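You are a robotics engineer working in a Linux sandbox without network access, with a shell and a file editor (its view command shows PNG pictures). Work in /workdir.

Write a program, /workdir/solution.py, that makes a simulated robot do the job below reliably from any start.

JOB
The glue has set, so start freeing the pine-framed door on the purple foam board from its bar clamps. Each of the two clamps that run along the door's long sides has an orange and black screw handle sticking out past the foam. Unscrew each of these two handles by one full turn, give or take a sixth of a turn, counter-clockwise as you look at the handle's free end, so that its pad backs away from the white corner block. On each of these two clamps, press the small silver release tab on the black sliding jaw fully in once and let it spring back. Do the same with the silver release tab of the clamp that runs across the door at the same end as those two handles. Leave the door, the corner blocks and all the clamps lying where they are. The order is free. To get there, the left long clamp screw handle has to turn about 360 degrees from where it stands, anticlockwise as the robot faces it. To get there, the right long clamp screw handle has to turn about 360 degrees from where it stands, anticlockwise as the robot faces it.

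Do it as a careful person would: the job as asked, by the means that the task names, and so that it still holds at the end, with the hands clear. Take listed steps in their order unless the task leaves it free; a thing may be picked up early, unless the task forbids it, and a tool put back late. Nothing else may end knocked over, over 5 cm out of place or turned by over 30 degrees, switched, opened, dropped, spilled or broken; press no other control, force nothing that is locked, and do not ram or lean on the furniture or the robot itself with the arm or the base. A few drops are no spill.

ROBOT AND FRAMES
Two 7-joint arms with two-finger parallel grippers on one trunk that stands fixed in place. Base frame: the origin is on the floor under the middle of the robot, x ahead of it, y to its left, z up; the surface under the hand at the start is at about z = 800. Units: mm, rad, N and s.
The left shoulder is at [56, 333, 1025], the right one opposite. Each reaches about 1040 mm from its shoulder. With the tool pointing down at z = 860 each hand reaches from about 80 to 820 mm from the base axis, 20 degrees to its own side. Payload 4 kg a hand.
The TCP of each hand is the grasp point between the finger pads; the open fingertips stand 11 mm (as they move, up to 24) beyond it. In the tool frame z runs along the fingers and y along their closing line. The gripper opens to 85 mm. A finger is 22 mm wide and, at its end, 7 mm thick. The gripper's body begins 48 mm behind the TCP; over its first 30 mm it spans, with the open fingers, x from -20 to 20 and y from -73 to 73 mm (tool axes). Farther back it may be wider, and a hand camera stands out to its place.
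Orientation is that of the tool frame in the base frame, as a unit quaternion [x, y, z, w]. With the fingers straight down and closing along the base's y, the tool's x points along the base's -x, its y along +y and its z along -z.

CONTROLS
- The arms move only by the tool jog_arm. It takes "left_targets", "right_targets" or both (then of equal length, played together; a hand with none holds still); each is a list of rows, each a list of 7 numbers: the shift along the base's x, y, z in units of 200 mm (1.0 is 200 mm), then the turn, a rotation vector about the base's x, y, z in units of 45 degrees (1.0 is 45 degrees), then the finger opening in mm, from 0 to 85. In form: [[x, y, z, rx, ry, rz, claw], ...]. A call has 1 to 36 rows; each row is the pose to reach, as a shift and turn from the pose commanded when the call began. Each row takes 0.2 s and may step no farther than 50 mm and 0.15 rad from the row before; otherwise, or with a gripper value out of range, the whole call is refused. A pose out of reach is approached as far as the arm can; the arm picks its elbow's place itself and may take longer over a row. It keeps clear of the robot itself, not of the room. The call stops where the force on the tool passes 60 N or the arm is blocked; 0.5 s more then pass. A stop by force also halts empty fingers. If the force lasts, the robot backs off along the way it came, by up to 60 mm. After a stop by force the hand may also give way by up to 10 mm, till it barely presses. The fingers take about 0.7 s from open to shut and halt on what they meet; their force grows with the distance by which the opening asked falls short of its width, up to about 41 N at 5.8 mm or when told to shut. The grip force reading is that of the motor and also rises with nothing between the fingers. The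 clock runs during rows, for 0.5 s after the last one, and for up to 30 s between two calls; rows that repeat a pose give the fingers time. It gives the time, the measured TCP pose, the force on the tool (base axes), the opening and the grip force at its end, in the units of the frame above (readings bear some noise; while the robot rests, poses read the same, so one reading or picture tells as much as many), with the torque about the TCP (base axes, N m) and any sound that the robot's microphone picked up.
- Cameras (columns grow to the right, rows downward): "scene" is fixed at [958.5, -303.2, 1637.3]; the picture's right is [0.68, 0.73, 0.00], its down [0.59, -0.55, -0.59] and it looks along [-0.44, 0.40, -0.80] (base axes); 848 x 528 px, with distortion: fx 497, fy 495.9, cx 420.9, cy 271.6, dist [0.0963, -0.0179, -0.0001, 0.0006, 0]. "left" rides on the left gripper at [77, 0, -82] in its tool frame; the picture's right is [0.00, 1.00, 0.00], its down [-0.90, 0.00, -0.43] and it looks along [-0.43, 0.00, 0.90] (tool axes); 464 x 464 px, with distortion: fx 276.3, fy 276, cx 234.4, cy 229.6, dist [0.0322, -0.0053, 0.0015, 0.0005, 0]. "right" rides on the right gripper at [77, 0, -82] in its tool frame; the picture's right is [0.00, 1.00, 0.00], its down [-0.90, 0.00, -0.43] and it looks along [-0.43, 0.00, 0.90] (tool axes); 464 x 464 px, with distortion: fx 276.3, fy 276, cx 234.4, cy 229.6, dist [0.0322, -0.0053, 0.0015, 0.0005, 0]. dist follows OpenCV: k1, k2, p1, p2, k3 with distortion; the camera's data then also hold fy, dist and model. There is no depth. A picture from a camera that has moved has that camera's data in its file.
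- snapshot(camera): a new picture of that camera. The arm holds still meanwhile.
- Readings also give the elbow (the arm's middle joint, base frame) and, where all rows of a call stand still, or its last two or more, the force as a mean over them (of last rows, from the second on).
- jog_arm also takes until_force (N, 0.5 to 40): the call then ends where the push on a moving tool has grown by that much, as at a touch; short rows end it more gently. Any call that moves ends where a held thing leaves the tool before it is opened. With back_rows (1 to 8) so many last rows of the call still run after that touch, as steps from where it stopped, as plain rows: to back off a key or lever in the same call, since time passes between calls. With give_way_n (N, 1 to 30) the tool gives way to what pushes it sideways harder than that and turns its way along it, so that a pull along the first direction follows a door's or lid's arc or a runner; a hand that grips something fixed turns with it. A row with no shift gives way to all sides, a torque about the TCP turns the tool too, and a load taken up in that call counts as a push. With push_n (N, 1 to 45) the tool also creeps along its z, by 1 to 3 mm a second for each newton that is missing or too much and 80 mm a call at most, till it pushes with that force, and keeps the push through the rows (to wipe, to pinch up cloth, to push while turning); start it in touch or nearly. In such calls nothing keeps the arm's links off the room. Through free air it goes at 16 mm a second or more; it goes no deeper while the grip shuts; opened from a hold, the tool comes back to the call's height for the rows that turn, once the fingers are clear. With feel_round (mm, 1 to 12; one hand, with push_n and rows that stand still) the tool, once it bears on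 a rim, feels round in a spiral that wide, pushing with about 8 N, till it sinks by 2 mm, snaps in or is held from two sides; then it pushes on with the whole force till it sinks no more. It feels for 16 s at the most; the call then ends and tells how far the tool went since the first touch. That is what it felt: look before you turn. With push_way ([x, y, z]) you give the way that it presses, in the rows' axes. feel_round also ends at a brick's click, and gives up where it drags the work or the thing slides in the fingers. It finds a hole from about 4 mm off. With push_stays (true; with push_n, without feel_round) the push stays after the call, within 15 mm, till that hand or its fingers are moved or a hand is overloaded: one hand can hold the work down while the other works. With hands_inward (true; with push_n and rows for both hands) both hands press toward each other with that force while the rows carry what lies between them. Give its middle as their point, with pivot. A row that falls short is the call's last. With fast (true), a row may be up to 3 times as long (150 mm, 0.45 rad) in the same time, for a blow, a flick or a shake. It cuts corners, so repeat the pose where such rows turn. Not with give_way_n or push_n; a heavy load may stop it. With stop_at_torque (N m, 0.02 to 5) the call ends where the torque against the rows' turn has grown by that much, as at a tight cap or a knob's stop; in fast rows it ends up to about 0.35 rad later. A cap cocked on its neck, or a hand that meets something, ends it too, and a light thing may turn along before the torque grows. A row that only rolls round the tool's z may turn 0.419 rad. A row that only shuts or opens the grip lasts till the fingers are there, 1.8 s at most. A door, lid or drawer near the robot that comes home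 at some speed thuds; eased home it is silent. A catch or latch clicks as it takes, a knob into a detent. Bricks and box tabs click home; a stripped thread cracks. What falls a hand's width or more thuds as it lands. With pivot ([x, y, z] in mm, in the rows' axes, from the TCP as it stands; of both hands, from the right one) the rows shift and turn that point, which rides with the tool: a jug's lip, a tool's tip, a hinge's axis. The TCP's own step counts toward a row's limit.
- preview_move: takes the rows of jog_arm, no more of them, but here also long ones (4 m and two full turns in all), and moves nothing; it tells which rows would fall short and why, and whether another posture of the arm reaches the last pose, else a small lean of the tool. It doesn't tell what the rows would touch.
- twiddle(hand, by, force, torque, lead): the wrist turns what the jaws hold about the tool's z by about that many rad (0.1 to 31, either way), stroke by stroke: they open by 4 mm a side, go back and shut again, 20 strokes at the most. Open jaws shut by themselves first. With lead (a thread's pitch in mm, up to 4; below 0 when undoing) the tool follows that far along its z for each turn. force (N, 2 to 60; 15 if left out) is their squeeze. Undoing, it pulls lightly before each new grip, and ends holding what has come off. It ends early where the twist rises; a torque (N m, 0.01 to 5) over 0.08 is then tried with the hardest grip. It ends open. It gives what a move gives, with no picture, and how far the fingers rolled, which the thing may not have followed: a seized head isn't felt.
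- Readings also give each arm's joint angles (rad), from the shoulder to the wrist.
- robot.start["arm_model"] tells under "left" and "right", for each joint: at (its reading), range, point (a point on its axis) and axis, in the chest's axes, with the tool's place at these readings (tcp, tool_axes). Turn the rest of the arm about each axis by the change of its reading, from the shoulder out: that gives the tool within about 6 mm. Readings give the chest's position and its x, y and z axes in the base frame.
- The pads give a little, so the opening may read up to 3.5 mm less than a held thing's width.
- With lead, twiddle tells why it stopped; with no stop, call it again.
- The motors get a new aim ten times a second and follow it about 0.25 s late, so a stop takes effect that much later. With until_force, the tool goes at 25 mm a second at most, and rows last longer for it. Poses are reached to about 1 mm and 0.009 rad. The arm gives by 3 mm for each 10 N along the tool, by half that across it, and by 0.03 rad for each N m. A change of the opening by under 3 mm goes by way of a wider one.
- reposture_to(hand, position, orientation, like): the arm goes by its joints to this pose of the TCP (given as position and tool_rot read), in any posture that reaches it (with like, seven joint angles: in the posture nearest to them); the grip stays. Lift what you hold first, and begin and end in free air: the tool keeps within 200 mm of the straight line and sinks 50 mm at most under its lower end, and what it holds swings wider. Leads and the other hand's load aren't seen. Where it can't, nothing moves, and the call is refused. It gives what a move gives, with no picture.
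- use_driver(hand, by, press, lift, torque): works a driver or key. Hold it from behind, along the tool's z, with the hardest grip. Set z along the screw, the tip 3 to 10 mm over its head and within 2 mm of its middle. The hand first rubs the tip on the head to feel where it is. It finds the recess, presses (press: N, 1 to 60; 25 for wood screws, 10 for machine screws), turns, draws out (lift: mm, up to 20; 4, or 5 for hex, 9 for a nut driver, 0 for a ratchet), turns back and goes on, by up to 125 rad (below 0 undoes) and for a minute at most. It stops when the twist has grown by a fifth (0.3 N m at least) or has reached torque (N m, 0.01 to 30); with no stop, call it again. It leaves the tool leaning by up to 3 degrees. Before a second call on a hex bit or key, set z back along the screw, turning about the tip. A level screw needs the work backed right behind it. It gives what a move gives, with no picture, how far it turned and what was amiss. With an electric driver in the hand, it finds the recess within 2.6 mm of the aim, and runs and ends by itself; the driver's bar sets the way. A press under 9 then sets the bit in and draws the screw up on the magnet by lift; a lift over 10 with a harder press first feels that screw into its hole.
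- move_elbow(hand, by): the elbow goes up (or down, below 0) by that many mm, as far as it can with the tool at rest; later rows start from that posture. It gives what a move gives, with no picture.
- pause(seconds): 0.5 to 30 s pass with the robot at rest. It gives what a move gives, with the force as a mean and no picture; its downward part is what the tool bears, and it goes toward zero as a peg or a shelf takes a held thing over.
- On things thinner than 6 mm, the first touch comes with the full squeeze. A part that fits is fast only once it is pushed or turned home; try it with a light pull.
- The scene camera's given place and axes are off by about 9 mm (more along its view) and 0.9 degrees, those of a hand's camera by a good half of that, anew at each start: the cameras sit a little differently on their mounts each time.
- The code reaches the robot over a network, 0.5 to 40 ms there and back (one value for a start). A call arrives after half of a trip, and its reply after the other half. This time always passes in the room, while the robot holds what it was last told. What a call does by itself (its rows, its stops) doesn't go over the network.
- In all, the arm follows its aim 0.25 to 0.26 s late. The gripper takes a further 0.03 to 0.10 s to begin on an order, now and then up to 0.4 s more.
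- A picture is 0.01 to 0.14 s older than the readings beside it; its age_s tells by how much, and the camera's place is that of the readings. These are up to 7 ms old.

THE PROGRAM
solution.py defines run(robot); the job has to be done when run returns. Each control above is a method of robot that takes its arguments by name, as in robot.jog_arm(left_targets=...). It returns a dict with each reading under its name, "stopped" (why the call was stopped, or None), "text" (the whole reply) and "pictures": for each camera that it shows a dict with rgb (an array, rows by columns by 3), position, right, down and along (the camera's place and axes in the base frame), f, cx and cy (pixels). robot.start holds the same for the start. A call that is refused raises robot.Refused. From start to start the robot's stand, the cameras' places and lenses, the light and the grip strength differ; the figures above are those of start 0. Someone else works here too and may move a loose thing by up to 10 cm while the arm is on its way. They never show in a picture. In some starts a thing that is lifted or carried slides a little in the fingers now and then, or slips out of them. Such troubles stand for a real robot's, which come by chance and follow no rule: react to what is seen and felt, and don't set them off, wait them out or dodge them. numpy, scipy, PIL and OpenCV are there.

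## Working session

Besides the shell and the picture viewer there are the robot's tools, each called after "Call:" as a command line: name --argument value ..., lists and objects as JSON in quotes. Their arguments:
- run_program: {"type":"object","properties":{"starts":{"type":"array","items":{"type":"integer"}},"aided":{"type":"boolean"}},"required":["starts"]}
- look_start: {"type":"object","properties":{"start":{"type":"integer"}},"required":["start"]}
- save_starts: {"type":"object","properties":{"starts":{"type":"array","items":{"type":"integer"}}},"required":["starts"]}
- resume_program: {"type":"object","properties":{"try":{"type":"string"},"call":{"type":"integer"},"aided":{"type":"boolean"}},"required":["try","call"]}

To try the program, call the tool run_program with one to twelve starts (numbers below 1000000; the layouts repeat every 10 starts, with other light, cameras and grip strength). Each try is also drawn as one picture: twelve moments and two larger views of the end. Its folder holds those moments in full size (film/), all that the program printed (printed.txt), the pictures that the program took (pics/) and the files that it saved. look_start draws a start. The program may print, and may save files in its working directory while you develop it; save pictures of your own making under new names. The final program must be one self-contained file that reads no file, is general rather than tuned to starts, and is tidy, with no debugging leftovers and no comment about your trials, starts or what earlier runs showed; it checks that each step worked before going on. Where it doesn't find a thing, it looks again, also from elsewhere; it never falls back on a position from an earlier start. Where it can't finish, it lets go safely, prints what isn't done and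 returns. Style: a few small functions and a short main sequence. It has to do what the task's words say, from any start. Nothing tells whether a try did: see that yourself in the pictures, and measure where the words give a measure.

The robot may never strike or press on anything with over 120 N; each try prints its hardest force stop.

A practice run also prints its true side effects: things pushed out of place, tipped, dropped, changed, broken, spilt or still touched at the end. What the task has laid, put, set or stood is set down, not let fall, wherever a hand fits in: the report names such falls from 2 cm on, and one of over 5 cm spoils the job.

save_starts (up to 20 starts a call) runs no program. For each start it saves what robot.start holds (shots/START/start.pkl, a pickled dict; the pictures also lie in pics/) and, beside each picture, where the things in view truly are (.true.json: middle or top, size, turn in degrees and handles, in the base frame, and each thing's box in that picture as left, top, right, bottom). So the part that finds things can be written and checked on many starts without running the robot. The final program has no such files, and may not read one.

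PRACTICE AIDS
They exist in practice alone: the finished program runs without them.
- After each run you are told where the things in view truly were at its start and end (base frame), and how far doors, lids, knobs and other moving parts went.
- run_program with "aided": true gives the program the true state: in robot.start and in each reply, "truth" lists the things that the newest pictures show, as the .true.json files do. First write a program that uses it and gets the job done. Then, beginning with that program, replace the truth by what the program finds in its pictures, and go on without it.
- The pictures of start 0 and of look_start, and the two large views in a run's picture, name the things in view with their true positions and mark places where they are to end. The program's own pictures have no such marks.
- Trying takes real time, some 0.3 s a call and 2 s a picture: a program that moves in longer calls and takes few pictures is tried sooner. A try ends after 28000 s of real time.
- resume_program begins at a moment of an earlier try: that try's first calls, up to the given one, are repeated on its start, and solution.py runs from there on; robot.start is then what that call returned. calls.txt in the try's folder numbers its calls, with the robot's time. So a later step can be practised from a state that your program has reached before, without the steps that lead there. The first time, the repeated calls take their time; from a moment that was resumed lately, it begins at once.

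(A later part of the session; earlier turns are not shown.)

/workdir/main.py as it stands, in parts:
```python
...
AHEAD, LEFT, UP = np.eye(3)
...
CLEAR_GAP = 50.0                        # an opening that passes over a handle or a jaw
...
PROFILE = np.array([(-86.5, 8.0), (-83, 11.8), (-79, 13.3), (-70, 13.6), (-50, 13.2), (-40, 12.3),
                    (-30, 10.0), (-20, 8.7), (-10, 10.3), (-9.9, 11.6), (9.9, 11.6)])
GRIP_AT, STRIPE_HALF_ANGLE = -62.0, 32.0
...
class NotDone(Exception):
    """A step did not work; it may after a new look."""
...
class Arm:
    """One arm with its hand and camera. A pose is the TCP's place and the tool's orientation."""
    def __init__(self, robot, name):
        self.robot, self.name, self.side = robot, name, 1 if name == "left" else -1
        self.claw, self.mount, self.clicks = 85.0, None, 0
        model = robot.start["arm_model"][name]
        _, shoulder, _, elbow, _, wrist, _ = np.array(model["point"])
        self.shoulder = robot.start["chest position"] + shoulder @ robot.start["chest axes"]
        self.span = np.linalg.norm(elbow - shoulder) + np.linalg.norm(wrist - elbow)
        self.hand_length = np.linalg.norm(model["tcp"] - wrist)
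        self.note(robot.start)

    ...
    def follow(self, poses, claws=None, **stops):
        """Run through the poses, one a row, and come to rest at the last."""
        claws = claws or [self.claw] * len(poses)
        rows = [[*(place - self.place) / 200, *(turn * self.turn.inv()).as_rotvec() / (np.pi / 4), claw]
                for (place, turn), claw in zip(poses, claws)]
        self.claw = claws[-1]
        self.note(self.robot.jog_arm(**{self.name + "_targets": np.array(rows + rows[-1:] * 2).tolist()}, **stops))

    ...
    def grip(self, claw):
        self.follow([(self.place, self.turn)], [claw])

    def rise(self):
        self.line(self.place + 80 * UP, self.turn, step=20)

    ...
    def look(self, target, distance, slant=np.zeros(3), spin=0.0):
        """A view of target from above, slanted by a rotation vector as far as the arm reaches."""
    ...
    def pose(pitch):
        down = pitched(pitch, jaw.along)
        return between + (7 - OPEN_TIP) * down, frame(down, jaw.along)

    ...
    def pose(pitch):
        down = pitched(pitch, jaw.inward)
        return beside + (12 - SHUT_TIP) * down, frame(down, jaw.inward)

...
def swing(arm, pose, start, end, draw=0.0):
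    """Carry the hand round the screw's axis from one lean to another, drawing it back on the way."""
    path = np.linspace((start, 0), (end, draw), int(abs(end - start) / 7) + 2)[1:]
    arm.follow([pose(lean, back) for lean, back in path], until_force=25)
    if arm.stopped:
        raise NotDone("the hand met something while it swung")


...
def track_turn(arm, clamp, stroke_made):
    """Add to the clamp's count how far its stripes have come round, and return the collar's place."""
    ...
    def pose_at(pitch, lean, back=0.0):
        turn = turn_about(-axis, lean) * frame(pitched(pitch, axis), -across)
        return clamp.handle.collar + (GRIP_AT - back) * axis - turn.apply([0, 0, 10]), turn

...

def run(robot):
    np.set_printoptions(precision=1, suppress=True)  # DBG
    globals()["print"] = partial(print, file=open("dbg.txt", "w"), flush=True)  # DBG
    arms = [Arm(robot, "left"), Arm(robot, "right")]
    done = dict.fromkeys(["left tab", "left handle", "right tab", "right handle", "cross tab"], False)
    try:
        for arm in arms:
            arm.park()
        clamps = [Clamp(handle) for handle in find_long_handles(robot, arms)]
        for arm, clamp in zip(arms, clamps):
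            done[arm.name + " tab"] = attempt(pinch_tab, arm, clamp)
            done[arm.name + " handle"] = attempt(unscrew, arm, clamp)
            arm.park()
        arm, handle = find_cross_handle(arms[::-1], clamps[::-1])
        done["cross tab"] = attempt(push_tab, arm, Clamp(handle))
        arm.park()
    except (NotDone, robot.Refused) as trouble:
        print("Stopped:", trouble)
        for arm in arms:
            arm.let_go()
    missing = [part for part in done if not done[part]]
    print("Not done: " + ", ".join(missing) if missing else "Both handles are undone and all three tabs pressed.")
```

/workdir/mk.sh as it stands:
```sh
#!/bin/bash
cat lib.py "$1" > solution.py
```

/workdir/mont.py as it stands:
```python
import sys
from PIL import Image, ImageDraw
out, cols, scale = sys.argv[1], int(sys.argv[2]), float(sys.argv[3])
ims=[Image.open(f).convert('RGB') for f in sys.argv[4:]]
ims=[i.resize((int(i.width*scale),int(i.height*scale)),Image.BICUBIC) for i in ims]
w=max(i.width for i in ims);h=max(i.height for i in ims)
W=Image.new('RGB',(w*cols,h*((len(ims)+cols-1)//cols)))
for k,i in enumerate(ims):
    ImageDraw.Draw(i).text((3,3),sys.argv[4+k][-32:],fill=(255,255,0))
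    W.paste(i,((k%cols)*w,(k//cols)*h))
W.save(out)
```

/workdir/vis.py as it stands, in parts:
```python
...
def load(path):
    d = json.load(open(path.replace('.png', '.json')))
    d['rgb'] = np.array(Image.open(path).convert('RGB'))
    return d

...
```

View /workdir/v/s47.png

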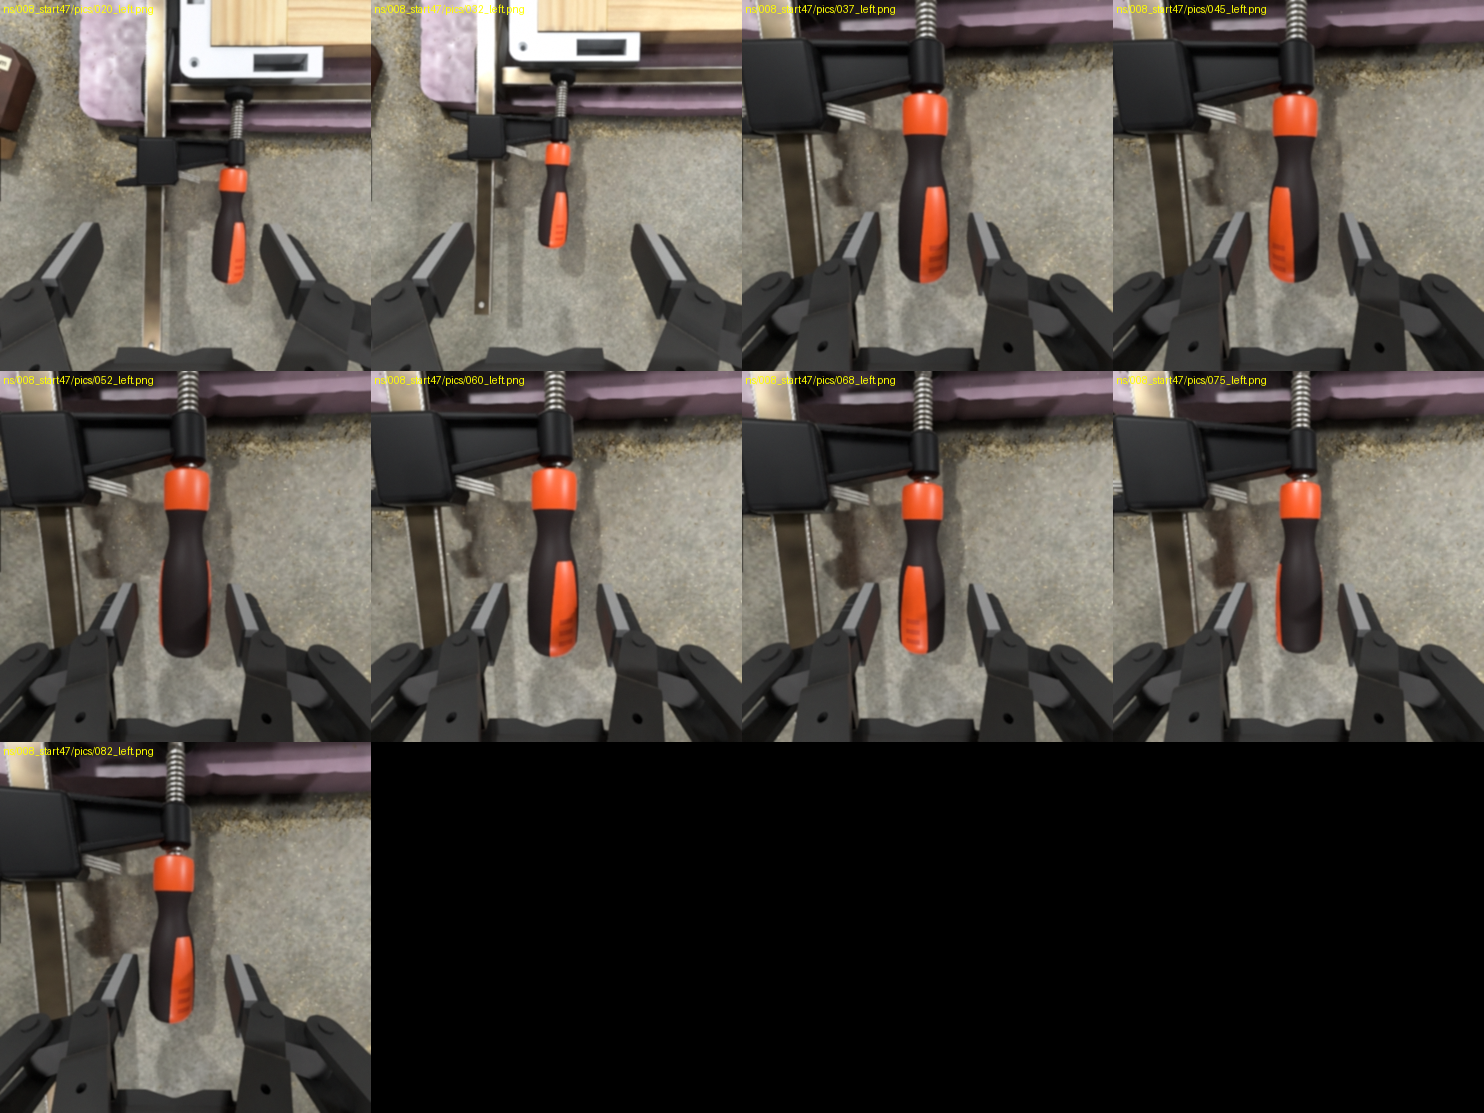

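```bash
cd /workdir && sed -n 44,70p runs/008_start47/calls.txt | tr '\n' ';' && python3 - <<'EOF'
s=open('main.py').read()
s=s[:s.index('def run(robot):')]+'''def run(robot):
    robot.start.setdefault("arm_model", MODEL)
    for k, v in CHEST.items():
        robot.start.setdefault(k, v)
    arm = Arm(robot, "left")
    arm.claw = CLEAR_GAP
    arm.rise()
    pad = np.array([808.0, 176.0, 850.0])
    arm.look(pad, 190)
    arm.look(pad, 180, np.array([35.0, 0, 0]))
    arm.look(pad, 180, np.array([-35.0, 0, 0]))
    arm.look(pad - 20 * AHEAD, 200, np.array([0, -40.0, 0]))
'''
import pickle
d=pickle.load(open('shots/7/start.pkl','rb'))
import numpy as np
def plain(x):
    if isinstance(x,dict): return {k:plain(v) for k,v in x.items()}
    return np.asarray(x).tolist()
s+='\nMODEL = %r\nCHEST = {k: np.array(v) for k, v in %r.items()}\n'%(plain(d['arm_model']),plain({k:d[k] for k in ('chest position','chest axes')}))
open('solution.py','w').write(s)
EOF
```

```text
44 88.0 s jog_arm;45 89.3 s jog_arm;46 89.3 s snapshot;47 92.0 s jog_arm;48 93.5 s jog_arm;49 96.2 s jog_arm;50 97.7 s jog_arm;51 99.0 s jog_arm;52 99.0 s snapshot;53 101.7 s jog_arm;54 103.2 s jog_arm;55 106.0 s jog_arm;56 107.3 s jog_arm;57 108.6 s jog_arm;58 108.6 s snapshot;59 111.2 s jog_arm;60 112.7 s jog_arm;61 115.5 s jog_arm;62 117.2 s jog_arm;63 118.5 s jog_arm;64 118.5 s snapshot;65 120.6 s jog_arm;66 123.9 s reposture_to;67 127.2 s jog_arm;68 127.2 s snapshot;69 128.9 s jog_arm;70 128.9 s snapshot;
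```

Call:
resume_program --try "008_start47" --call 64

```text
start 47: the program ran to its end; ended at 129 s after 9 calls; force stops 0; side effects: none; picture: runs/009_start47/film.png
truly, at the start (base frame, mm): left long clamp screw handle middle [701.0, 182.0, 852.0], turned to 0.0 degrees (shut -3888.0, open 216.0); right long clamp screw handle middle [706.0, -127.0, 852.0], turned to -0.0 degrees (shut -3024.0, open 1080.0); left long clamp clutch tab middle [739.0, 217.0, 853.0], turned to -0.0 degrees (shut 0.0, open 9.0); right long clamp clutch tab middle [750.0, -177.0, 853.0], turned to -0.0 degrees (shut 0.0, open 9.0); near cross clamp clutch tab middle [845.0, -243.0, 837.0], turned to -0.0 degrees (shut 0.0, open 9.0); pine scrap middle [640.0, -330.0, 809.0], turned -20.0 degrees; battery pack middle [575.0, -456.0, 826.0], turned -90.0 degrees; right long clamp sliding jaw middle [765.0, -192.0, 853.0], slid to 871.4 (shut 68.0, open 1000.0); cordless driver middle [668.0, -460.0, 826.0], turned -90.0 degrees; driver trigger middle [674.0, -472.0, 826.0], slid to -0.0 (shut 0.0, open 8.0); driver direction switch middle [742.0, -437.0, 826.0], slid to 0.0 (shut 0.0, open 14.0); right long clamp swivel pad middle [812.0, -135.0, 852.0], slid to -0.0 (shut -21.0, open 8.0); near cross clamp sliding jaw middle [829.0, -228.0, 837.0], slid to 458.2 (shut 68.0, open 1000.0); left long clamp sliding jaw middle [754.0, 234.0, 853.0], slid to 876.5 (shut 68.0, open 1000.0); near cross clamp middle [849.0, -275.0, 837.0], turned -90.0 degrees; driver chuck middle [715.0, -541.0, 826.0], turned to 0.0 degrees (shut 0.0, open 360.0)
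truly, at the end (base frame, mm): left long clamp screw handle middle [697.0, 186.0, 842.0], turned to -364.5 degrees (shut -3888.0, open 216.0); right long clamp screw handle middle [706.0, -128.0, 852.0], turned to 0.0 degrees (shut -3024.0, open 1080.0); left long clamp clutch tab middle [737.0, 220.0, 849.0], turned to -0.0 degrees (shut 0.0, open 9.0); right long clamp clutch tab middle [750.0, -178.0, 853.0], turned to -0.0 degrees (shut 0.0, open 9.0); near cross clamp clutch tab middle [845.0, -243.0, 837.0], turned to -0.0 degrees (shut 0.0, open 9.0); left long clamp sliding jaw middle [752.0, 236.0, 852.0], slid to 874.2 (shut 68.0, open 1000.0); left long clamp swivel pad middle [803.0, 179.0, 840.0], slid to -2.5 (shut -27.0, open 2.0); corner block middle [884.0, 166.0, 838.0], turned -90.0 degrees; jig right wing cam middle [813.0, 414.0, 833.0], turned to 0.0 degrees (shut 0.0, open 80.0); battery pack middle [575.0, -456.0, 826.0], turned -90.0 degrees; near cross clamp middle [849.0, -275.0, 837.0], turned -90.0 degrees; brass screw middle [605.0, -640.0, 850.0], turned to 0.0 degrees (shut -1800.0, open 2520.0); jig fence middle [793.0, 474.0, 813.0], slid to 0.0 (shut 0.0, open 20.0); hinge boring jig middle [847.0, 455.0, 812.0], turned -109.0 degrees; right long clamp swivel pad middle [812.0, -135.0, 852.0], slid to 0.0 (shut -21.0, open 8.0); driver trigger middle [674.0, -472.0, 826.0], slid to -0.0 (shut 0.0, open 8.0)
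truly, parts that move: left long clamp screw handle turns from -3888 (shut) to 216 (open) degrees: 0 at the start, -364.5 to 0.5 on the way, -364.5 at the end; right long clamp screw handle turns from -3024 (shut) to 1080 (open) degrees: -0 at the start, -0 to -0 on the way, 0 at the end; left long clamp clutch tab turns from 0 (shut) to 9 (open) degrees: -0 at the start, -0 to 9 on the way, -0 at the end; right long clamp clutch tab turns from 0 (shut) to 9 (open) degrees: -0 at the start, -0 to -0 on the way, -0 at the end; near cross clamp clutch tab turns from 0 (shut) to 9 (open) degrees: -0 at the start, -0 to -0 on the way, -0 at the end; right long clamp sliding jaw slides from 68 (shut) to 1000 (open) mm: 871.4 at the start, 871.3 to 871.4 on the way, 871.3 at the end; driver trigger slides from 0 (shut) to 8 (open) mm: -0 at the start, -0 to -0 on the way, -0 at the end; driver direction switch slides from 0 (shut) to 14 (open) mm: 0 at the start, 0 to 0 on the way, 0 at the end
```

```bash
cd /workdir && cp main.py solution.py && ls runs/009_start47/pics/*.png && python3 mont.py v/pad47.png 2 1.5 $(ls runs/009_start47/pics/*_left.png | tail -4)
```

```text
runs/009_start47/pics/083_left.png
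runs/009_start47/pics/087_left.png
runs/009_start47/pics/089_left.png
runs/009_start47/pics/092_left.png
runs/009_start47/pics/094_left.png
```

View /workdir/v/pad47.png

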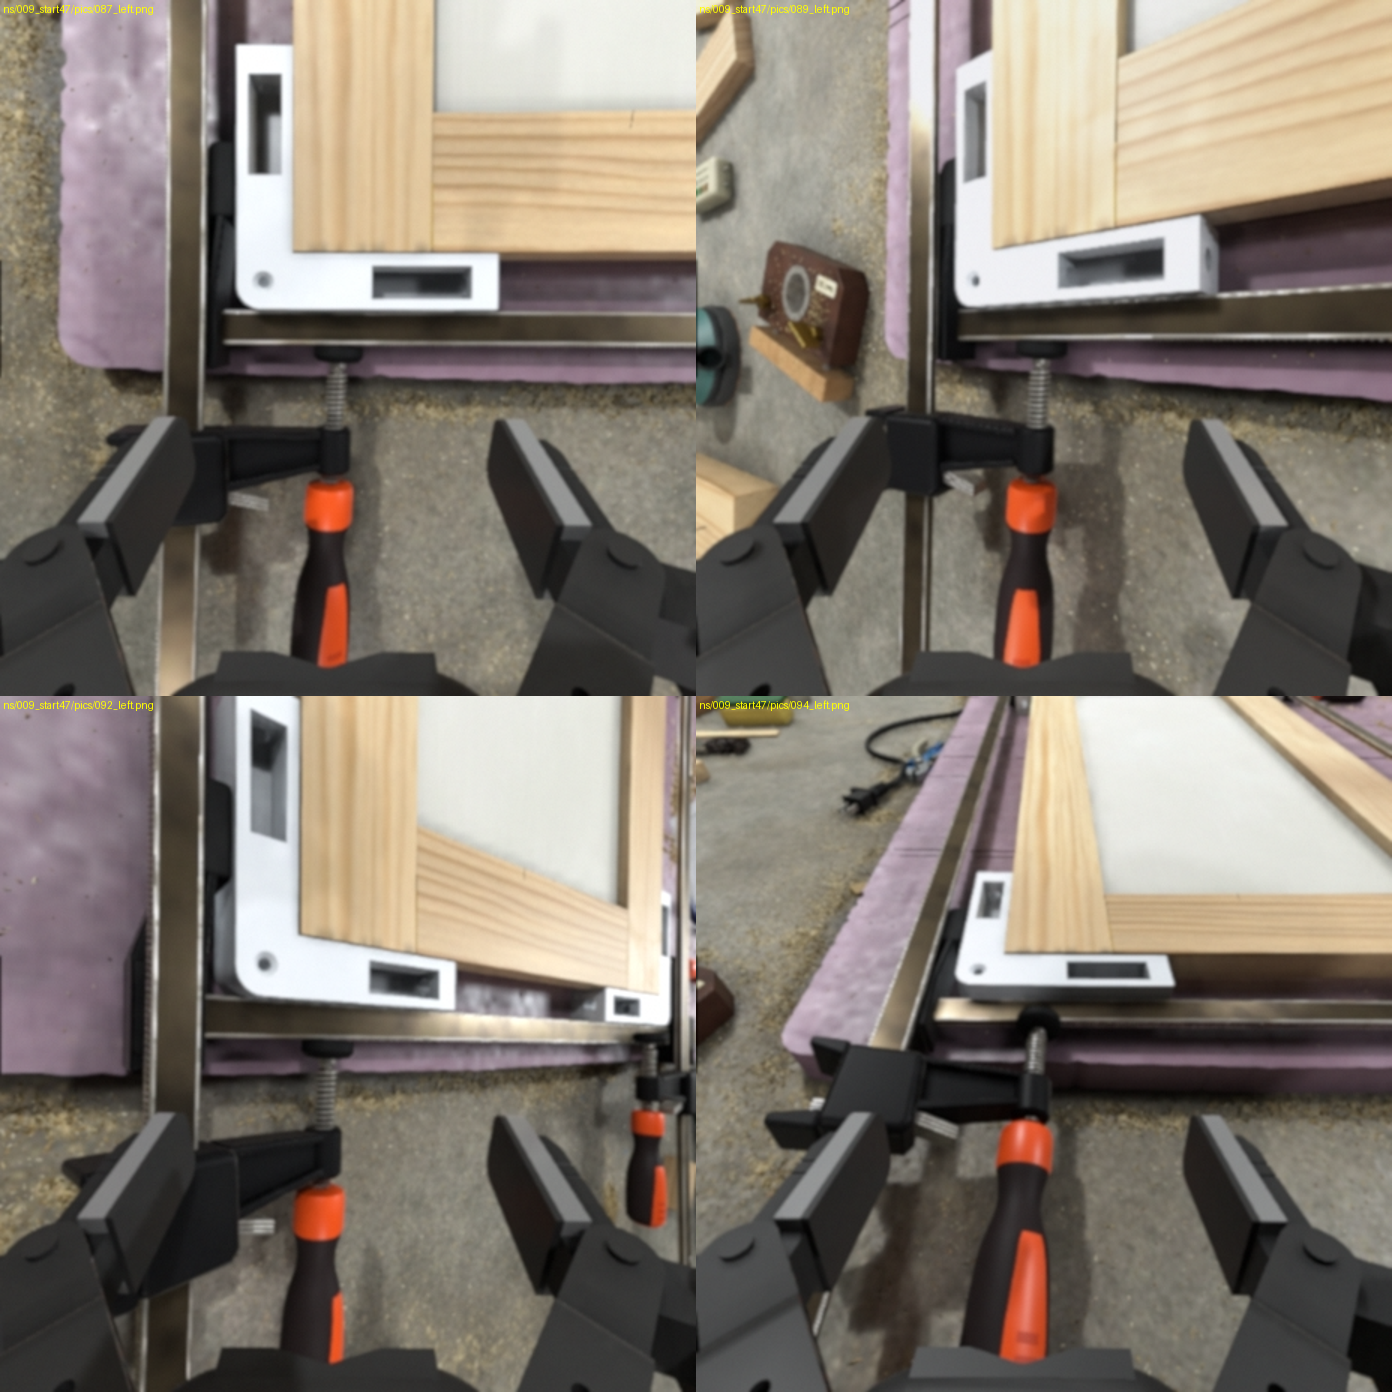

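```bash
cd /workdir && cat > draws.py <<'EOF'
import re,glob,numpy as np
rows=[]
for f in sorted(glob.glob('runs/007_*/printed.txt'))+sorted(glob.glob('runs/008_*/dbg.txt')):
    v3='008' in f
    L=[l for l in open(f) if l.startswith('DBG undone')]
    seq=[(float(l.split()[2]),float(re.search(r'\[\s*(\S+)',l).group(1))) for l in L]
    side=-1
    for (u,x),(u2,x2) in zip(seq,seq[1:]):
        if u==0: side+=1; x0=x
        if u2==0: continue
        am=min(60,360-u)
        d=x-x0+2.5*(u+am)/360
        d=np.clip(d+1,.5,2.5) if v3 else np.clip(d+.5,0,2)
        if abs(x2-x)<4: rows.append((side,d,x2-x))
R=np.array(rows)
for side in (0,1):
    r=R[R[:,0]==side]
    p=np.polyfit(r[:,1],r[:,2],1)
    print(side,len(r),p.round(2),np.std(r[:,2]-np.polyval(p,r[:,1])).round(2),'mean draw',r[:,1].mean().round(2),'mean shift',r[:,2].mean().round(2))
EOF
python3 draws.py; grep -n "def swing" -A 75 main.py
```

```text
0 53 [-0.89  0.34] 0.83 mean draw 0.85 mean shift -0.42
1 54 [-0.69 -0.06] 0.53 mean draw 0.8 mean shift -0.61
528:def swing(arm, pose, start, end, draw=0.0):
529-    """Carry the hand round the screw's axis from one lean to another, drawing it back on the way."""
530-    path = np.linspace((start, 0), (end, draw), int(abs(end - start) / 7) + 2)[1:]
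531-    arm.follow([pose(lean, back) for lean, back in path], until_force=25)
532-    if arm.stopped:
533-        raise NotDone("the hand met something while it swung")
534-
535-
536-def stroke(arm, pose, start, end, draw):
537-    """Take the handle at one lean, turn it to another, let go and come upright again."""
538-    swing(arm, pose, 0, start)
539-    arm.grip(0.0)
540-    if abs(arm.opening - 2 * np.interp(GRIP_AT, *PROFILE.T)) > 5:
541-        raise NotDone("the fingers did not close on the handle")
542-    print("DBG grip", arm.opening, arm.squeeze, arm.force)
543-    swing(arm, pose, start, end, draw)
544-    arm.grip(CLEAR_GAP)
545-    swing(arm, pose, end, 0)
546-
547-
548-def track_turn(arm, clamp, stroke_made):
549-    """Add to the clamp's count how far its stripes have come round, and return the collar's place."""
550-    view = arm.snapshot()
551-    handle = fit_handle(view, clamp.handle)
552-    stripe = stripe_angle(view, handle)
553-    if clamp.stripe is not None:
554-        clamp.undone += (stripe - clamp.stripe - stroke_made / 2 + 90) % 180 - 90 + stroke_made / 2
555-    clamp.stripe = stripe
556-    print("DBG undone", clamp.undone, stripe, handle.collar - clamp.handle.collar, handle.yaw, round(handle.score, 2))
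557-    return handle.collar
558-
559-
560-def unscrew(arm, clamp):
561-    """Undo the screw by one turn, in strokes that lean away from the clamp's bar."""
562-    clamp.handle = fit_handle(arm.look(clamp.handle.collar - 25 * clamp.jaw.along, 200), clamp.handle)
563-    axis = heading(clamp.handle.yaw)
564-    across = np.cross(UP, axis)
565-    leans = sorted(np.sign(clamp.jaw.inward @ across) * np.array([-10, STROKE - 10]))
566-
567-    def pose_at(pitch, lean, back=0.0):
568-        turn = turn_about(-axis, lean) * frame(pitched(pitch, axis), -across)
569-        return clamp.handle.collar + (GRIP_AT - back) * axis - turn.apply([0, 0, 10]), turn
570-
571-    pose = partial(pose_at, arm.least_pitch(lambda pitch: [pose_at(pitch, lean) for lean in leans], 18))
572-    arm.claw = CLEAR_GAP
573-    arm.lower_to(*pose(0))
574-    collar = track_turn(arm, clamp, STROKE)
575-    tight_at, idle = collar @ axis + LEAD * clamp.undone / 360, 0
576-    while abs(360 - clamp.undone) > 12:
577-        before, amount = clamp.undone, np.clip(360 - clamp.undone, -STROKE, STROKE)
578-        start = leans[0] if amount > 0 else leans[1]
579-        draw = collar @ axis - tight_at + LEAD * (before + amount) / 360
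580-        stroke(arm, pose, start, start + amount, np.clip(draw + 1, 0.5, 2.5))
581-        collar = track_turn(arm, clamp, amount)
582-        idle += (clamp.undone - before) / amount < 0.3
583-        if idle > 3:
584-            raise Stuck(f"the handle does not follow the hand beyond {clamp.undone:.0f} degrees")
585-    arm.rise()
586-
587-
588-def attempt(step, arm, clamp):
589-    """Do a step; where it fails, let go, measure the clamp anew and try again. Tells whether it worked."""
590-    for _ in range(3):
591-        try:
592-            if clamp.jaw is None:
593-                measure(arm, clamp)
594-                print("DBG", arm.name, clamp.handle.collar, clamp.handle.yaw, clamp.jaw.middle, clamp.jaw.along, round(float(clamp.jaw.score), 2))
595-            step(arm, clamp)
596-            return True
597-        except (NotDone, arm.robot.Refused) as trouble:
598-            print(f"{arm.name} hand, {step.__name__.replace('_', ' ')}: {trouble}")
599-            arm.let_go()
600-            clamp.jaw = None
601-            if isinstance(trouble, Stuck):
602-                break
603-    return False
```

```bash
cd /workdir && cp main.py main_v3.py && python3 - <<'EOF'
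s=open('main.py').read()
def rep(a,b):
    global s
    assert s.count(a)==1,(a,s.count(a))
    s=s.replace(a,b)
a=s.index('def swing('); b=s.index('def track_turn(')
s=s[:a]+'''def swing(arm, pose, start, end, shifts=(0.0, 0.0)):
    """Carry the hand round the screw's axis from one lean to another, and along it from one shift to another."""
    path = np.linspace((start, shifts[0]), (end, shifts[1]), int(abs(end - start) / 7) + 2)[1:]
    arm.follow([pose(lean, shift) for lean, shift in path], until_force=25)
    if arm.stopped:
        raise NotDone("the hand met something while it swung")


def stroke(arm, pose, axis, start, end, draw):
    """Take the handle at one lean, turn it to another while drawing it back, let go and come upright."""
    swing(arm, pose, 0, start)
    arm.grip(0.0)
    if abs(arm.opening - 2 * np.interp(GRIP_AT, *PROFILE.T)) > 5:
        raise NotDone("the fingers did not close on the handle")
    held = (arm.place - pose(start)[0]) @ axis
    swing(arm, pose, start, end, (held, held - draw))
    print("DBG stroke", round(held, 1), round(draw, 1), round((arm.place - pose(end)[0]) @ axis - held, 1), arm.force)
    arm.grip(CLEAR_GAP)
    swing(arm, pose, end, 0)


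'''+s[b:]
rep('def pose_at(pitch, lean, back=0.0):','def pose_at(pitch, lean, shift=0.0):')
rep('(GRIP_AT - back) * axis','(GRIP_AT + shift) * axis')
rep('stroke(arm, pose, start, start + amount, np.clip(draw + 1, 0.5, 2.5))','stroke(arm, pose, axis, start, start + amount, np.clip(draw, 0, 1.5))')
rep('''    """Undo the screw by one turn, in strokes that lean away from the clamp's bar."""''',
'''    """Undo the screw by one turn, in strokes that lean away from the clamp's bar.

    The hand follows the screw as it backs out, so that it neither slides the jaw nor drags the clamp.
    """''')
open('main.py','w').write(s)
EOF
cp main.py solution.py && python3 -c "import main"
cat > summ.py <<'EOF'
import sys,glob,re
for f in sorted(glob.glob(f'runs/{sys.argv[1]}_*/dbg.txt')):
    L=open(f).read().splitlines()
    print('==',f)
    out=[]
    for l in L:
        if l.startswith('DBG undone'):
            m=re.search(r'\[\s*(\S+)',l); out.append('u%s x%s |'%(l.split()[2][:-2],m.group(1)))
        elif l.startswith('DBG stroke'):
            p=l.split(); out.append('h%s d%s m%s'%(p[2],p[3],p[4]))
        else:
            if out: print(' '.join(out)); out=[]
            if not l.startswith('DBG') or l.startswith(tuple('DBG '+k for k in sys.argv[2:])): print(l[:150])
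EOF
```

```text
(no output)
```

Call:
run_program --starts '[47,60,71,82]'

```text
start 47: the program ran to its end; ended at 282 s after 158 calls; force stops 0; side effects: none; picture: runs/010_start47/film.png
truly, at the start (base frame, mm): left long clamp screw handle middle [701.0, 182.0, 852.0], turned to 0.0 degrees (shut -3888.0, open 216.0); right long clamp screw handle middle [706.0, -127.0, 852.0], turned to -0.0 degrees (shut -3024.0, open 1080.0); left long clamp clutch tab middle [739.0, 217.0, 853.0], turned to -0.0 degrees (shut 0.0, open 9.0); right long clamp clutch tab middle [750.0, -177.0, 853.0], turned to -0.0 degrees (shut 0.0, open 9.0); near cross clamp clutch tab middle [845.0, -243.0, 837.0], turned to -0.0 degrees (shut 0.0, open 9.0); pine scrap middle [640.0, -330.0, 809.0], turned -20.0 degrees; battery pack middle [575.0, -456.0, 826.0], turned -90.0 degrees; right long clamp sliding jaw middle [765.0, -192.0, 853.0], slid to 871.4 (shut 68.0, open 1000.0); cordless driver middle [668.0, -460.0, 826.0], turned -90.0 degrees; driver trigger middle [674.0, -472.0, 826.0], slid to -0.0 (shut 0.0, open 8.0); driver direction switch middle [742.0, -437.0, 826.0], slid to 0.0 (shut 0.0, open 14.0); right long clamp swivel pad middle [812.0, -135.0, 852.0], slid to -0.0 (shut -21.0, open 8.0); near cross clamp sliding jaw middle [829.0, -228.0, 837.0], slid to 458.2 (shut 68.0, open 1000.0); left long clamp sliding jaw middle [754.0, 234.0, 853.0], slid to 876.5 (shut 68.0, open 1000.0); near cross clamp middle [849.0, -275.0, 837.0], turned -90.0 degrees; driver chuck middle [715.0, -541.0, 826.0], turned to 0.0 degrees (shut 0.0, open 360.0)
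truly, at the end (base frame, mm): left long clamp screw handle middle [699.0, 184.0, 852.0], turned to -356.5 degrees (shut -3888.0, open 216.0); right long clamp screw handle middle [702.0, -126.0, 852.0], turned to -357.2 degrees (shut -3024.0, open 1080.0); left long clamp clutch tab middle [740.0, 219.0, 853.0], turned to -0.0 degrees (shut 0.0, open 9.0); right long clamp clutch tab middle [748.0, -177.0, 853.0], turned to -0.0 degrees (shut 0.0, open 9.0); near cross clamp clutch tab middle [844.0, -242.0, 837.0], turned to -0.0 degrees (shut 0.0, open 9.0); battery pack middle [575.0, -456.0, 826.0], turned -90.0 degrees; brass screw middle [605.0, -640.0, 850.0], turned to 0.0 degrees (shut -1800.0, open 2520.0); driver trigger middle [674.0, -472.0, 826.0], slid to -0.0 (shut 0.0, open 8.0); cordless driver middle [668.0, -460.0, 826.0], turned -90.0 degrees; pine block with nails middle [615.0, 670.0, 819.0], turned -90.0 degrees; pine scrap middle [640.0, -330.0, 809.0], turned -20.0 degrees; pine block with screws middle [605.0, -700.0, 819.0], turned -90.0 degrees; driver chuck middle [715.0, -541.0, 826.0], turned to 0.0 degrees (shut 0.0, open 360.0); driver direction switch middle [742.0, -437.0, 826.0], slid to 0.0 (shut 0.0, open 14.0); jig fence middle [793.0, 474.0, 813.0], slid to 0.0 (shut 0.0, open 20.0)
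truly, parts that move: left long clamp screw handle turns from -3888 (shut) to 216 (open) degrees: 0 at the start, -356.5 to 0 on the way, -356.5 at the end; right long clamp screw handle turns from -3024 (shut) to 1080 (open) degrees: -0 at the start, -357.2 to -0 on the way, -357.2 at the end; left long clamp clutch tab turns from 0 (shut) to 9 (open) degrees: -0 at the start, -0 to 9 on the way, -0 at the end; right long clamp clutch tab turns from 0 (shut) to 9 (open) degrees: -0 at the start, -0 to 9 on the way, -0 at the end; near cross clamp clutch tab turns from 0 (shut) to 9 (open) degrees: -0 at the start, -0 to 9 on the way, -0 at the end; right long clamp sliding jaw slides from 68 (shut) to 1000 (open) mm: 871.4 at the start, 871.3 to 871.6 on the way, 871.6 at the end; driver trigger slides from 0 (shut) to 8 (open) mm: -0 at the start, -0 to -0 on the way, -0 at the end; driver direction switch slides from 0 (shut) to 14 (open) mm: 0 at the start, 0 to 0 on the way, 0 at the end

start 60: the program ran to its end; ended at 286 s after 157 calls; force stops 0; side effects: none; picture: runs/010_start60/film.png
truly, at the start (base frame, mm): left long clamp screw handle middle [651.0, 232.0, 852.0], turned to 0.0 degrees (shut -3888.0, open 216.0); right long clamp screw handle middle [656.0, -77.0, 852.0], turned to -0.0 degrees (shut -3024.0, open 1080.0); left long clamp clutch tab middle [689.0, 267.0, 853.0], turned to -0.0 degrees (shut 0.0, open 9.0); right long clamp clutch tab middle [700.0, -127.0, 853.0], turned to -0.0 degrees (shut 0.0, open 9.0); near cross clamp clutch tab middle [795.0, -193.0, 837.0], turned to -0.0 degrees (shut 0.0, open 9.0); pine scrap middle [590.0, -280.0, 809.0], turned -20.0 degrees; right long clamp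 sliding jaw middle [715.0, -142.0, 853.0], slid to 871.4 (shut 68.0, open 1000.0); battery pack middle [525.0, -406.0, 826.0], turned -90.0 degrees; right long clamp swivel pad middle [762.0, -85.0, 852.0], slid to -0.0 (shut -21.0, open 8.0); near cross clamp sliding jaw middle [779.0, -178.0, 837.0], slid to 458.2 (shut 68.0, open 1000.0); cordless driver middle [618.0, -410.0, 826.0], turned -90.0 degrees; driver trigger middle [624.0, -422.0, 826.0], slid to -0.0 (shut 0.0, open 8.0); driver direction switch middle [692.0, -387.0, 826.0], slid to 0.0 (shut 0.0, open 14.0); near cross clamp middle [799.0, -225.0, 837.0], turned -90.0 degrees; steel nail middle [565.0, 660.0, 846.0], slid to 0.0 (shut -12.0, open 20.0); corner block middle [834.0, -72.0, 838.0], turned 0.0 degrees
truly, at the end (base frame, mm): left long clamp screw handle middle [646.0, 235.0, 842.0], turned to -357.0 degrees (shut -3888.0, open 216.0); right long clamp screw handle middle [652.0, -77.0, 852.0], turned to -358.9 degrees (shut -3024.0, open 1080.0); left long clamp clutch tab middle [687.0, 269.0, 848.0], turned to -0.0 degrees (shut 0.0, open 9.0); right long clamp clutch tab middle [699.0, -127.0, 853.0], turned to -0.0 degrees (shut 0.0, open 9.0); near cross clamp clutch tab middle [795.0, -191.0, 837.0], turned to -0.0 degrees (shut 0.0, open 9.0); battery pack middle [525.0, -406.0, 826.0], turned -90.0 degrees; brass screw middle [555.0, -590.0, 850.0], turned to 0.0 degrees (shut -1800.0, open 2520.0); steel nail middle [565.0, 660.0, 846.0], slid to 0.0 (shut -12.0, open 20.0); driver trigger middle [624.0, -422.0, 826.0], slid to -0.0 (shut 0.0, open 8.0); cordless driver middle [618.0, -410.0, 826.0], turned -90.0 degrees; pine block with screws middle [555.0, -650.0,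 819.0], turned -90.0 degrees; pine scrap middle [590.0, -280.0, 809.0], turned -20.0 degrees; pine block with nails middle [565.0, 720.0, 819.0], turned -90.0 degrees; driver direction switch middle [692.0, -387.0, 826.0], slid to 0.0 (shut 0.0, open 14.0); left long clamp sliding jaw middle [702.0, 285.0, 852.0], slid to 877.1 (shut 68.0, open 1000.0); jig fence middle [743.0, 524.0, 813.0], slid to 0.0 (shut 0.0, open 20.0)
truly, parts that move: left long clamp screw handle turns from -3888 (shut) to 216 (open) degrees: 0 at the start, -357 to 0 on the way, -357 at the end; right long clamp screw handle turns from -3024 (shut) to 1080 (open) degrees: -0 at the start, -358.9 to 0.2 on the way, -358.9 at the end; left long clamp clutch tab turns from 0 (shut) to 9 (open) degrees: -0 at the start, -0 to 9 on the way, -0 at the end; right long clamp clutch tab turns from 0 (shut) to 9 (open) degrees: -0 at the start, -0 to 9 on the way, -0 at the end; near cross clamp clutch tab turns from 0 (shut) to 9 (open) degrees: -0 at the start, -0 to 9 on the way, -0 at the end; right long clamp sliding jaw slides from 68 (shut) to 1000 (open) mm: 871.4 at the start, 871.4 to 872.4 on the way, 872.2 at the end; right long clamp swivel pad slides from -21 (shut) to 8 (open) mm: -0 at the start, -2.5 to -0 on the way, -2.5 at the end; near cross clamp sliding jaw slides from 68 (shut) to 1000 (open) mm: 458.2 at the start, 457.4 to 458.3 on the way, 457.4 at the end

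start 71: the program ran to its end; ended at 281 s after 160 calls; force stops 0; side effects: none; picture: runs/010_start71/film.png
truly, at the start (base frame, mm): left long clamp screw handle middle [701.0, 182.0, 852.0], turned to 0.0 degrees (shut -3888.0, open 216.0); right long clamp screw handle middle [706.0, -127.0, 852.0], turned to -0.0 degrees (shut -3024.0, open 1080.0); left long clamp clutch tab middle [739.0, 217.0, 853.0], turned to -0.0 degrees (shut 0.0, open 9.0); right long clamp clutch tab middle [750.0, -177.0, 853.0], turned to -0.0 degrees (shut 0.0, open 9.0); near cross clamp clutch tab middle [845.0, -243.0, 837.0], turned to -0.0 degrees (shut 0.0, open 9.0); left long clamp sliding jaw middle [754.0, 234.0, 853.0], slid to 876.5 (shut 68.0, open 1000.0); pine scrap middle [640.0, -330.0, 809.0], turned -20.0 degrees; right long clamp sliding jaw middle [765.0, -192.0, 853.0], slid to 871.4 (shut 68.0, open 1000.0); left long clamp swivel pad middle [808.0, 176.0, 852.0], slid to 0.0 (shut -27.0, open 2.0); battery pack middle [575.0, -456.0, 826.0], turned -90.0 degrees; right long clamp swivel pad middle [812.0, -135.0, 852.0], slid to -0.0 (shut -21.0, open 8.0); near cross clamp sliding jaw middle [829.0, -228.0, 837.0], slid to 458.2 (shut 68.0, open 1000.0); cordless driver middle [668.0, -460.0, 826.0], turned -90.0 degrees; near cross clamp middle [849.0, -275.0, 837.0], turned -90.0 degrees; driver trigger middle [674.0, -472.0, 826.0], slid to -0.0 (shut 0.0, open 8.0); corner block middle [884.0, 166.0, 838.0], turned -90.0 degrees
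truly, at the end (base frame, mm): left long clamp screw handle middle [702.0, 181.0, 852.0], turned to -356.0 degrees (shut -3888.0, open 216.0); right long clamp screw handle middle [703.0, -127.0, 852.0], turned to -354.2 degrees (shut -3024.0, open 1080.0); left long clamp clutch tab middle [742.0, 216.0, 853.0], turned to -0.0 degrees (shut 0.0, open 9.0); right long clamp clutch tab middle [749.0, -178.0, 853.0], turned to -0.0 degrees (shut 0.0, open 9.0); near cross clamp clutch tab middle [845.0, -241.0, 837.0], turned to -0.0 degrees (shut 0.0, open 9.0); battery pack middle [575.0, -456.0, 826.0], turned -90.0 degrees; brass screw middle [605.0, -640.0, 850.0], turned to 0.0 degrees (shut -1800.0, open 2520.0); cordless driver middle [668.0, -460.0, 826.0], turned -90.0 degrees; pine scrap middle [640.0, -330.0, 809.0], turned -20.0 degrees; pine block with screws middle [605.0, -700.0, 819.0], turned -90.0 degrees; driver chuck middle [715.0, -541.0, 826.0], turned to 0.0 degrees (shut 0.0, open 360.0); steel screw middle [605.0, -760.0, 850.0], turned to 0.0 degrees (shut -1800.0, open 2520.0); driver direction switch middle [742.0, -437.0, 826.0], slid to 0.0 (shut 0.0, open 14.0)
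truly, parts that move: left long clamp screw handle turns from -3888 (shut) to 216 (open) degrees: 0 at the start, -356.1 to 0 on the way, -356 at the end; right long clamp screw handle turns from -3024 (shut) to 1080 (open) degrees: -0 at the start, -354.2 to -0 on the way, -354.2 at the end; left long clamp clutch tab turns from 0 (shut) to 9 (open) degrees: -0 at the start, -0 to 9 on the way, -0 at the end; right long clamp clutch tab turns from 0 (shut) to 9 (open) degrees: -0 at the start, -0 to 9 on the way, -0 at the end; near cross clamp clutch tab turns from 0 (shut) to 9 (open) degrees: -0 at the start, -0 to 9 on the way, -0 at the end; left long clamp sliding jaw slides from 68 (shut) to 1000 (open) mm: 876.5 at the start, 873.3 to 876.5 on the way, 873.4 at the end; right long clamp sliding jaw slides from 68 (shut) to 1000 (open) mm: 871.4 at the start, 870.9 to 872.4 on the way, 871 at the end; left long clamp swivel pad slides from -27 (shut) to 2 (open) mm: 0 at the start, -2.5 to 0 on the way, -2.5 at the end

start 82: the program ran to its end; ended at 275 s after 154 calls; force stops 0; side effects: none; picture: runs/010_start82/film.png
truly, at the start (base frame, mm): left long clamp screw handle middle [651.0, 182.0, 852.0], turned to 0.0 degrees (shut -3888.0, open 216.0); right long clamp screw handle middle [656.0, -127.0, 852.0], turned to -0.0 degrees (shut -3024.0, open 1080.0); left long clamp clutch tab middle [689.0, 217.0, 853.0], turned to -0.0 degrees (shut 0.0, open 9.0); right long clamp clutch tab middle [700.0, -177.0, 853.0], turned to -0.0 degrees (shut 0.0, open 9.0); near cross clamp clutch tab middle [795.0, -243.0, 837.0], turned to -0.0 degrees (shut 0.0, open 9.0); left long clamp sliding jaw middle [704.0, 234.0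, 853.0], slid to 876.5 (shut 68.0, open 1000.0); left long clamp swivel pad middle [758.0, 176.0, 852.0], slid to 0.0 (shut -27.0, open 2.0); pine scrap middle [590.0, -330.0, 809.0], turned -20.0 degrees; right long clamp sliding jaw middle [715.0, -191.0, 853.0], slid to 871.4 (shut 68.0, open 1000.0); corner block middle [834.0, 166.0, 838.0], turned -90.0 degrees; right long clamp swivel pad middle [762.0, -135.0, 852.0], slid to -0.0 (shut -21.0, open 8.0); battery pack middle [525.0, -456.0, 826.0], turned -90.0 degrees; near cross clamp middle [799.0, -275.0, 837.0], turned -90.0 degrees; near cross clamp sliding jaw middle [779.0, -228.0, 837.0], slid to 458.2 (shut 68.0, open 1000.0); cordless driver middle [618.0, -460.0, 826.0], turned -90.0 degrees; jig fence middle [743.0, 474.0, 813.0], slid to 0.0 (shut 0.0, open 20.0)
truly, at the end (base frame, mm): left long clamp screw handle middle [648.0, 183.0, 852.0], turned to -356.3 degrees (shut -3888.0, open 216.0); right long clamp screw handle middle [653.0, -128.0, 852.0], turned to -358.4 degrees (shut -3024.0, open 1080.0); left long clamp clutch tab middle [688.0, 218.0, 853.0], turned to -0.0 degrees (shut 0.0, open 9.0); right long clamp clutch tab middle [699.0, -178.0, 853.0], turned to -0.0 degrees (shut 0.0, open 9.0); near cross clamp clutch tab middle [795.0, -241.0, 837.0], turned to -0.0 degrees (shut 0.0, open 9.0); battery pack middle [525.0, -456.0, 826.0], turned -90.0 degrees; brass screw middle [555.0, -640.0, 850.0], turned to 0.0 degrees (shut -1800.0, open 2520.0); driver trigger middle [625.0, -472.0, 826.0], slid to -0.0 (shut 0.0, open 8.0); cordless driver middle [618.0, -460.0, 826.0], turned -90.0 degrees; pine scrap middle [590.0, -330.0, 809.0], turned -20.0 degrees; driver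 chuck middle [665.0, -540.0, 826.0], turned to 0.0 degrees (shut 0.0, open 360.0); pine block with screws middle [555.0, -700.0, 819.0], turned -90.0 degrees; driver direction switch middle [693.0, -437.0, 826.0], slid to 0.0 (shut 0.0, open 14.0); left long clamp sliding jaw middle [703.0, 235.0, 853.0], slid to 876.4 (shut 68.0, open 1000.0)
truly, parts that move: left long clamp screw handle turns from -3888 (shut) to 216 (open) degrees: 0 at the start, -356.3 to 0 on the way, -356.3 at the end; right long clamp screw handle turns from -3024 (shut) to 1080 (open) degrees: -0 at the start, -358.4 to 0.3 on the way, -358.4 at the end; left long clamp clutch tab turns from 0 (shut) to 9 (open) degrees: -0 at the start, -0 to 9 on the way, -0 at the end; right long clamp clutch tab turns from 0 (shut) to 9 (open) degrees: -0 at the start, -0 to 9 on the way, -0 at the end; near cross clamp clutch tab turns from 0 (shut) to 9 (open) degrees: -0 at the start, -0 to 9 on the way, -0 at the end; left long clamp sliding jaw slides from 68 (shut) to 1000 (open) mm: 876.5 at the start, 876.4 to 877 on the way, 876.4 at the end; left long clamp swivel pad slides from -27 (shut) to 2 (open) mm: 0 at the start, -2.5 to 0 on the way, -2.5 at the end; right long clamp sliding jaw slides from 68 (shut) to 1000 (open) mm: 871.4 at the start, 871.4 to 871.7 on the way, 871.7 at the end
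```

```bash
cd /workdir && python3 summ.py 010 pinch ease left
```

```text
== runs/010_start47/dbg.txt
DBG left [736.  181.  853.7] -3.0 [750.9 243.4 853.7] [1. 0. 0.] 0.42
DBG pinch 30.1 37.2 [ 2.  -1.5  3.3] 1 [ 4.7 -0.2  0.7]
DBG ease 36.9 6.8 [ 1.8 -1.4 -0.9] 1 [ 1.2 -0.2 -0.3]
u0 x0. | h-0.2 d0.4 m1.0 u53 x1. | h0.5 d1.5 m-2.4 u117 x-1.5 | h0.6 d0.0 m-0.3 u175 x-2. | h-0.8 d0.0 m0.1 u232 x-2.5 | h-1.2 d0.0 m0.5 u287 x-2. | h0.9 d0.4 m-0.5 u356 x-2.5 |
DBG pinch 30.8 38.0 [0.4 0.9 3.1] 1 [3.9 1.  2.1]
DBG ease 36.5 5.9 [-0.2  3.2 -0.3] 2 [ 1.3  0.9 -2.2]
u0 x0. | h0.3 d0.4 m-0.1 u58 x0. | h0.5 d0.9 m-0.9 u126 x-1. | h0.5 d0.3 m-0.7 u182 x-1.5 | h-0.4 d0.3 m-0.9 u236 x-2.5 | h1.1 d0.0 m-0.5 u306 x-3. | h0.1 d0.0 m-0.5 u357 x-3.5 |
Both handles are undone and all three tabs pressed.
== runs/010_start60/dbg.txt
DBG left [685.  231.5 854.2] -3.0 [699.4 293.4 854.2] [1. 0. 0.] 0.47
DBG pinch 29.3 42.1 [ 3.2 -0.3 -0.1] 2 [5.1 0.6 0.3]
DBG ease 35.9 6.8 [ 2.6 -2.   0.6] 2 [ 0.7  0.2 -0.1]
u0 x0.5 | h0.2 d0.4 m-0.2 u59 x0. | h-0.3 d0.3 m0.3 u115 x0. | h-1.1 d0.7 m-0.6 u180 x-1. | h-0.6 d0.2 m-0.4 u237 x-1.5 | h0.6 d0.1 m-0.4 u291 x-2.5 | h-0.1 d0.0 m-0.1 u357 x-4.5 |
DBG pinch 29.2 42.7 [4.  0.4 1.3] 2 [5.1 0.1 1.1]
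DBG ease 36.1 6.5 [ 3.1  1.4 -1. ] 2 [ 1.4  0.8 -1.3]
u0 x0.5 | h0.1 d0.4 m-0.5 u54 x-0.5 | h0.4 d0.0 m-0.5 u123 x-1. | h-0.4 d0.0 m-0.1 u180 x-1. | h0.7 d0.2 m-0.7 u236 x-2. | h0.1 d0.0 m-0.3 u303 x-2. | h1.1 d0.0 m-0.3 u358 x-2.5 |
Both handles are undone and all three tabs pressed.
== runs/010_start71/dbg.txt
DBG left [737.  180.  853.6] -3.0 [751.9 242.4 853.6] [1. 0. 0.] 0.43
DBG pinch 30.4 41.3 [ 0.4 -0.8  4.5] 1 [ 3.2 -0.8  1.4]
DBG ease 36.4 6.7 [ 2.5  1.3 -0.2] 1 [ 2.6  0.8 -1.4]
u0 x0. | h0.3 d0.4 m-0.1 u50 x-0.5 | h0.6 d0.3 m0.2 u117 x0. | h0.7 d1.3 m-1.0 u177 x-1.5 | h-0.2 d0.2 m0.1 u232 x-0.5 | h-0.6 d1.5 m-0.6 u289 x-1.5 | h0.4 d1.0 m-0.4 u356 x-2. |
DBG pinch 30.9 37.1 [ 2.   0.4 -0.4] 1 [3.3 0.3 1.3]
DBG ease 36.8 7.2 [2.  0.7 0.5] 1 [ 1.7  0.1 -0.4]
u0 x-0.5 | h-0.5 d0.4 m-0.6 u54 x-0.5 | h0.4 d1.0 m-0.7 u125 x-1. | h0.1 d0.9 m-0.8 u180 x-2. | h0.2 d0.2 m-0.5 u235 x-2. | h0.5 d0.6 m-0.9 u307 x-3. | h-0.7 d0.1 m-0.1 u355 x-3.5 |
Both handles are undone and all three tabs pressed.
== runs/010_start82/dbg.txt
DBG left [685.  179.5 853.7] -3.0 [699.4 241.9 853.7] [1. 0. 0.] 0.45
DBG pinch 29.0 28.7 [3.2 0.4 2.6] 1 [4.9 0.1 1.6]
DBG ease 36.6 6.6 [ 2.8 -1.6 -0.3] 1 [ 0.9 -0.7 -1.7]
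u0 x0.5 | h0.5 d0.4 m-0.5 u56 x0. | h-1.0 d0.4 m0.5 u112 x0.5 | h-0.8 d1.3 m-0.8 u178 x-1. | h0.1 d0.2 m-0.3 u234 x-1. | h-0.1 d0.5 m-0.3 u289 x-1.5 | h0.6 d0.5 m-0.4 u357 x-2.5 |
DBG pinch 29.1 29.0 [ 2.7 -0.4  3.2] 1 [ 5.  -0.4  0.6]
DBG ease 36.2 5.0 [-0.1  1.   0.1] 1 [ 1.2  0.1 -1.7]
u0 x0. | h0.1 d0.4 m-0.4 u54 x-1. | h0.0 d0.0 m-0.2 u124 x-0.5 | h-0.8 d0.8 m-0.8 u181 x-1.5 | h0.4 d0.3 m-0.4 u237 x-2. | h0.1 d0.2 m-0.5 u304 x-2.5 | h-0.6 d0.1 m-0.3 u358 x-3. |
Both handles are undone and all three tabs pressed.
```

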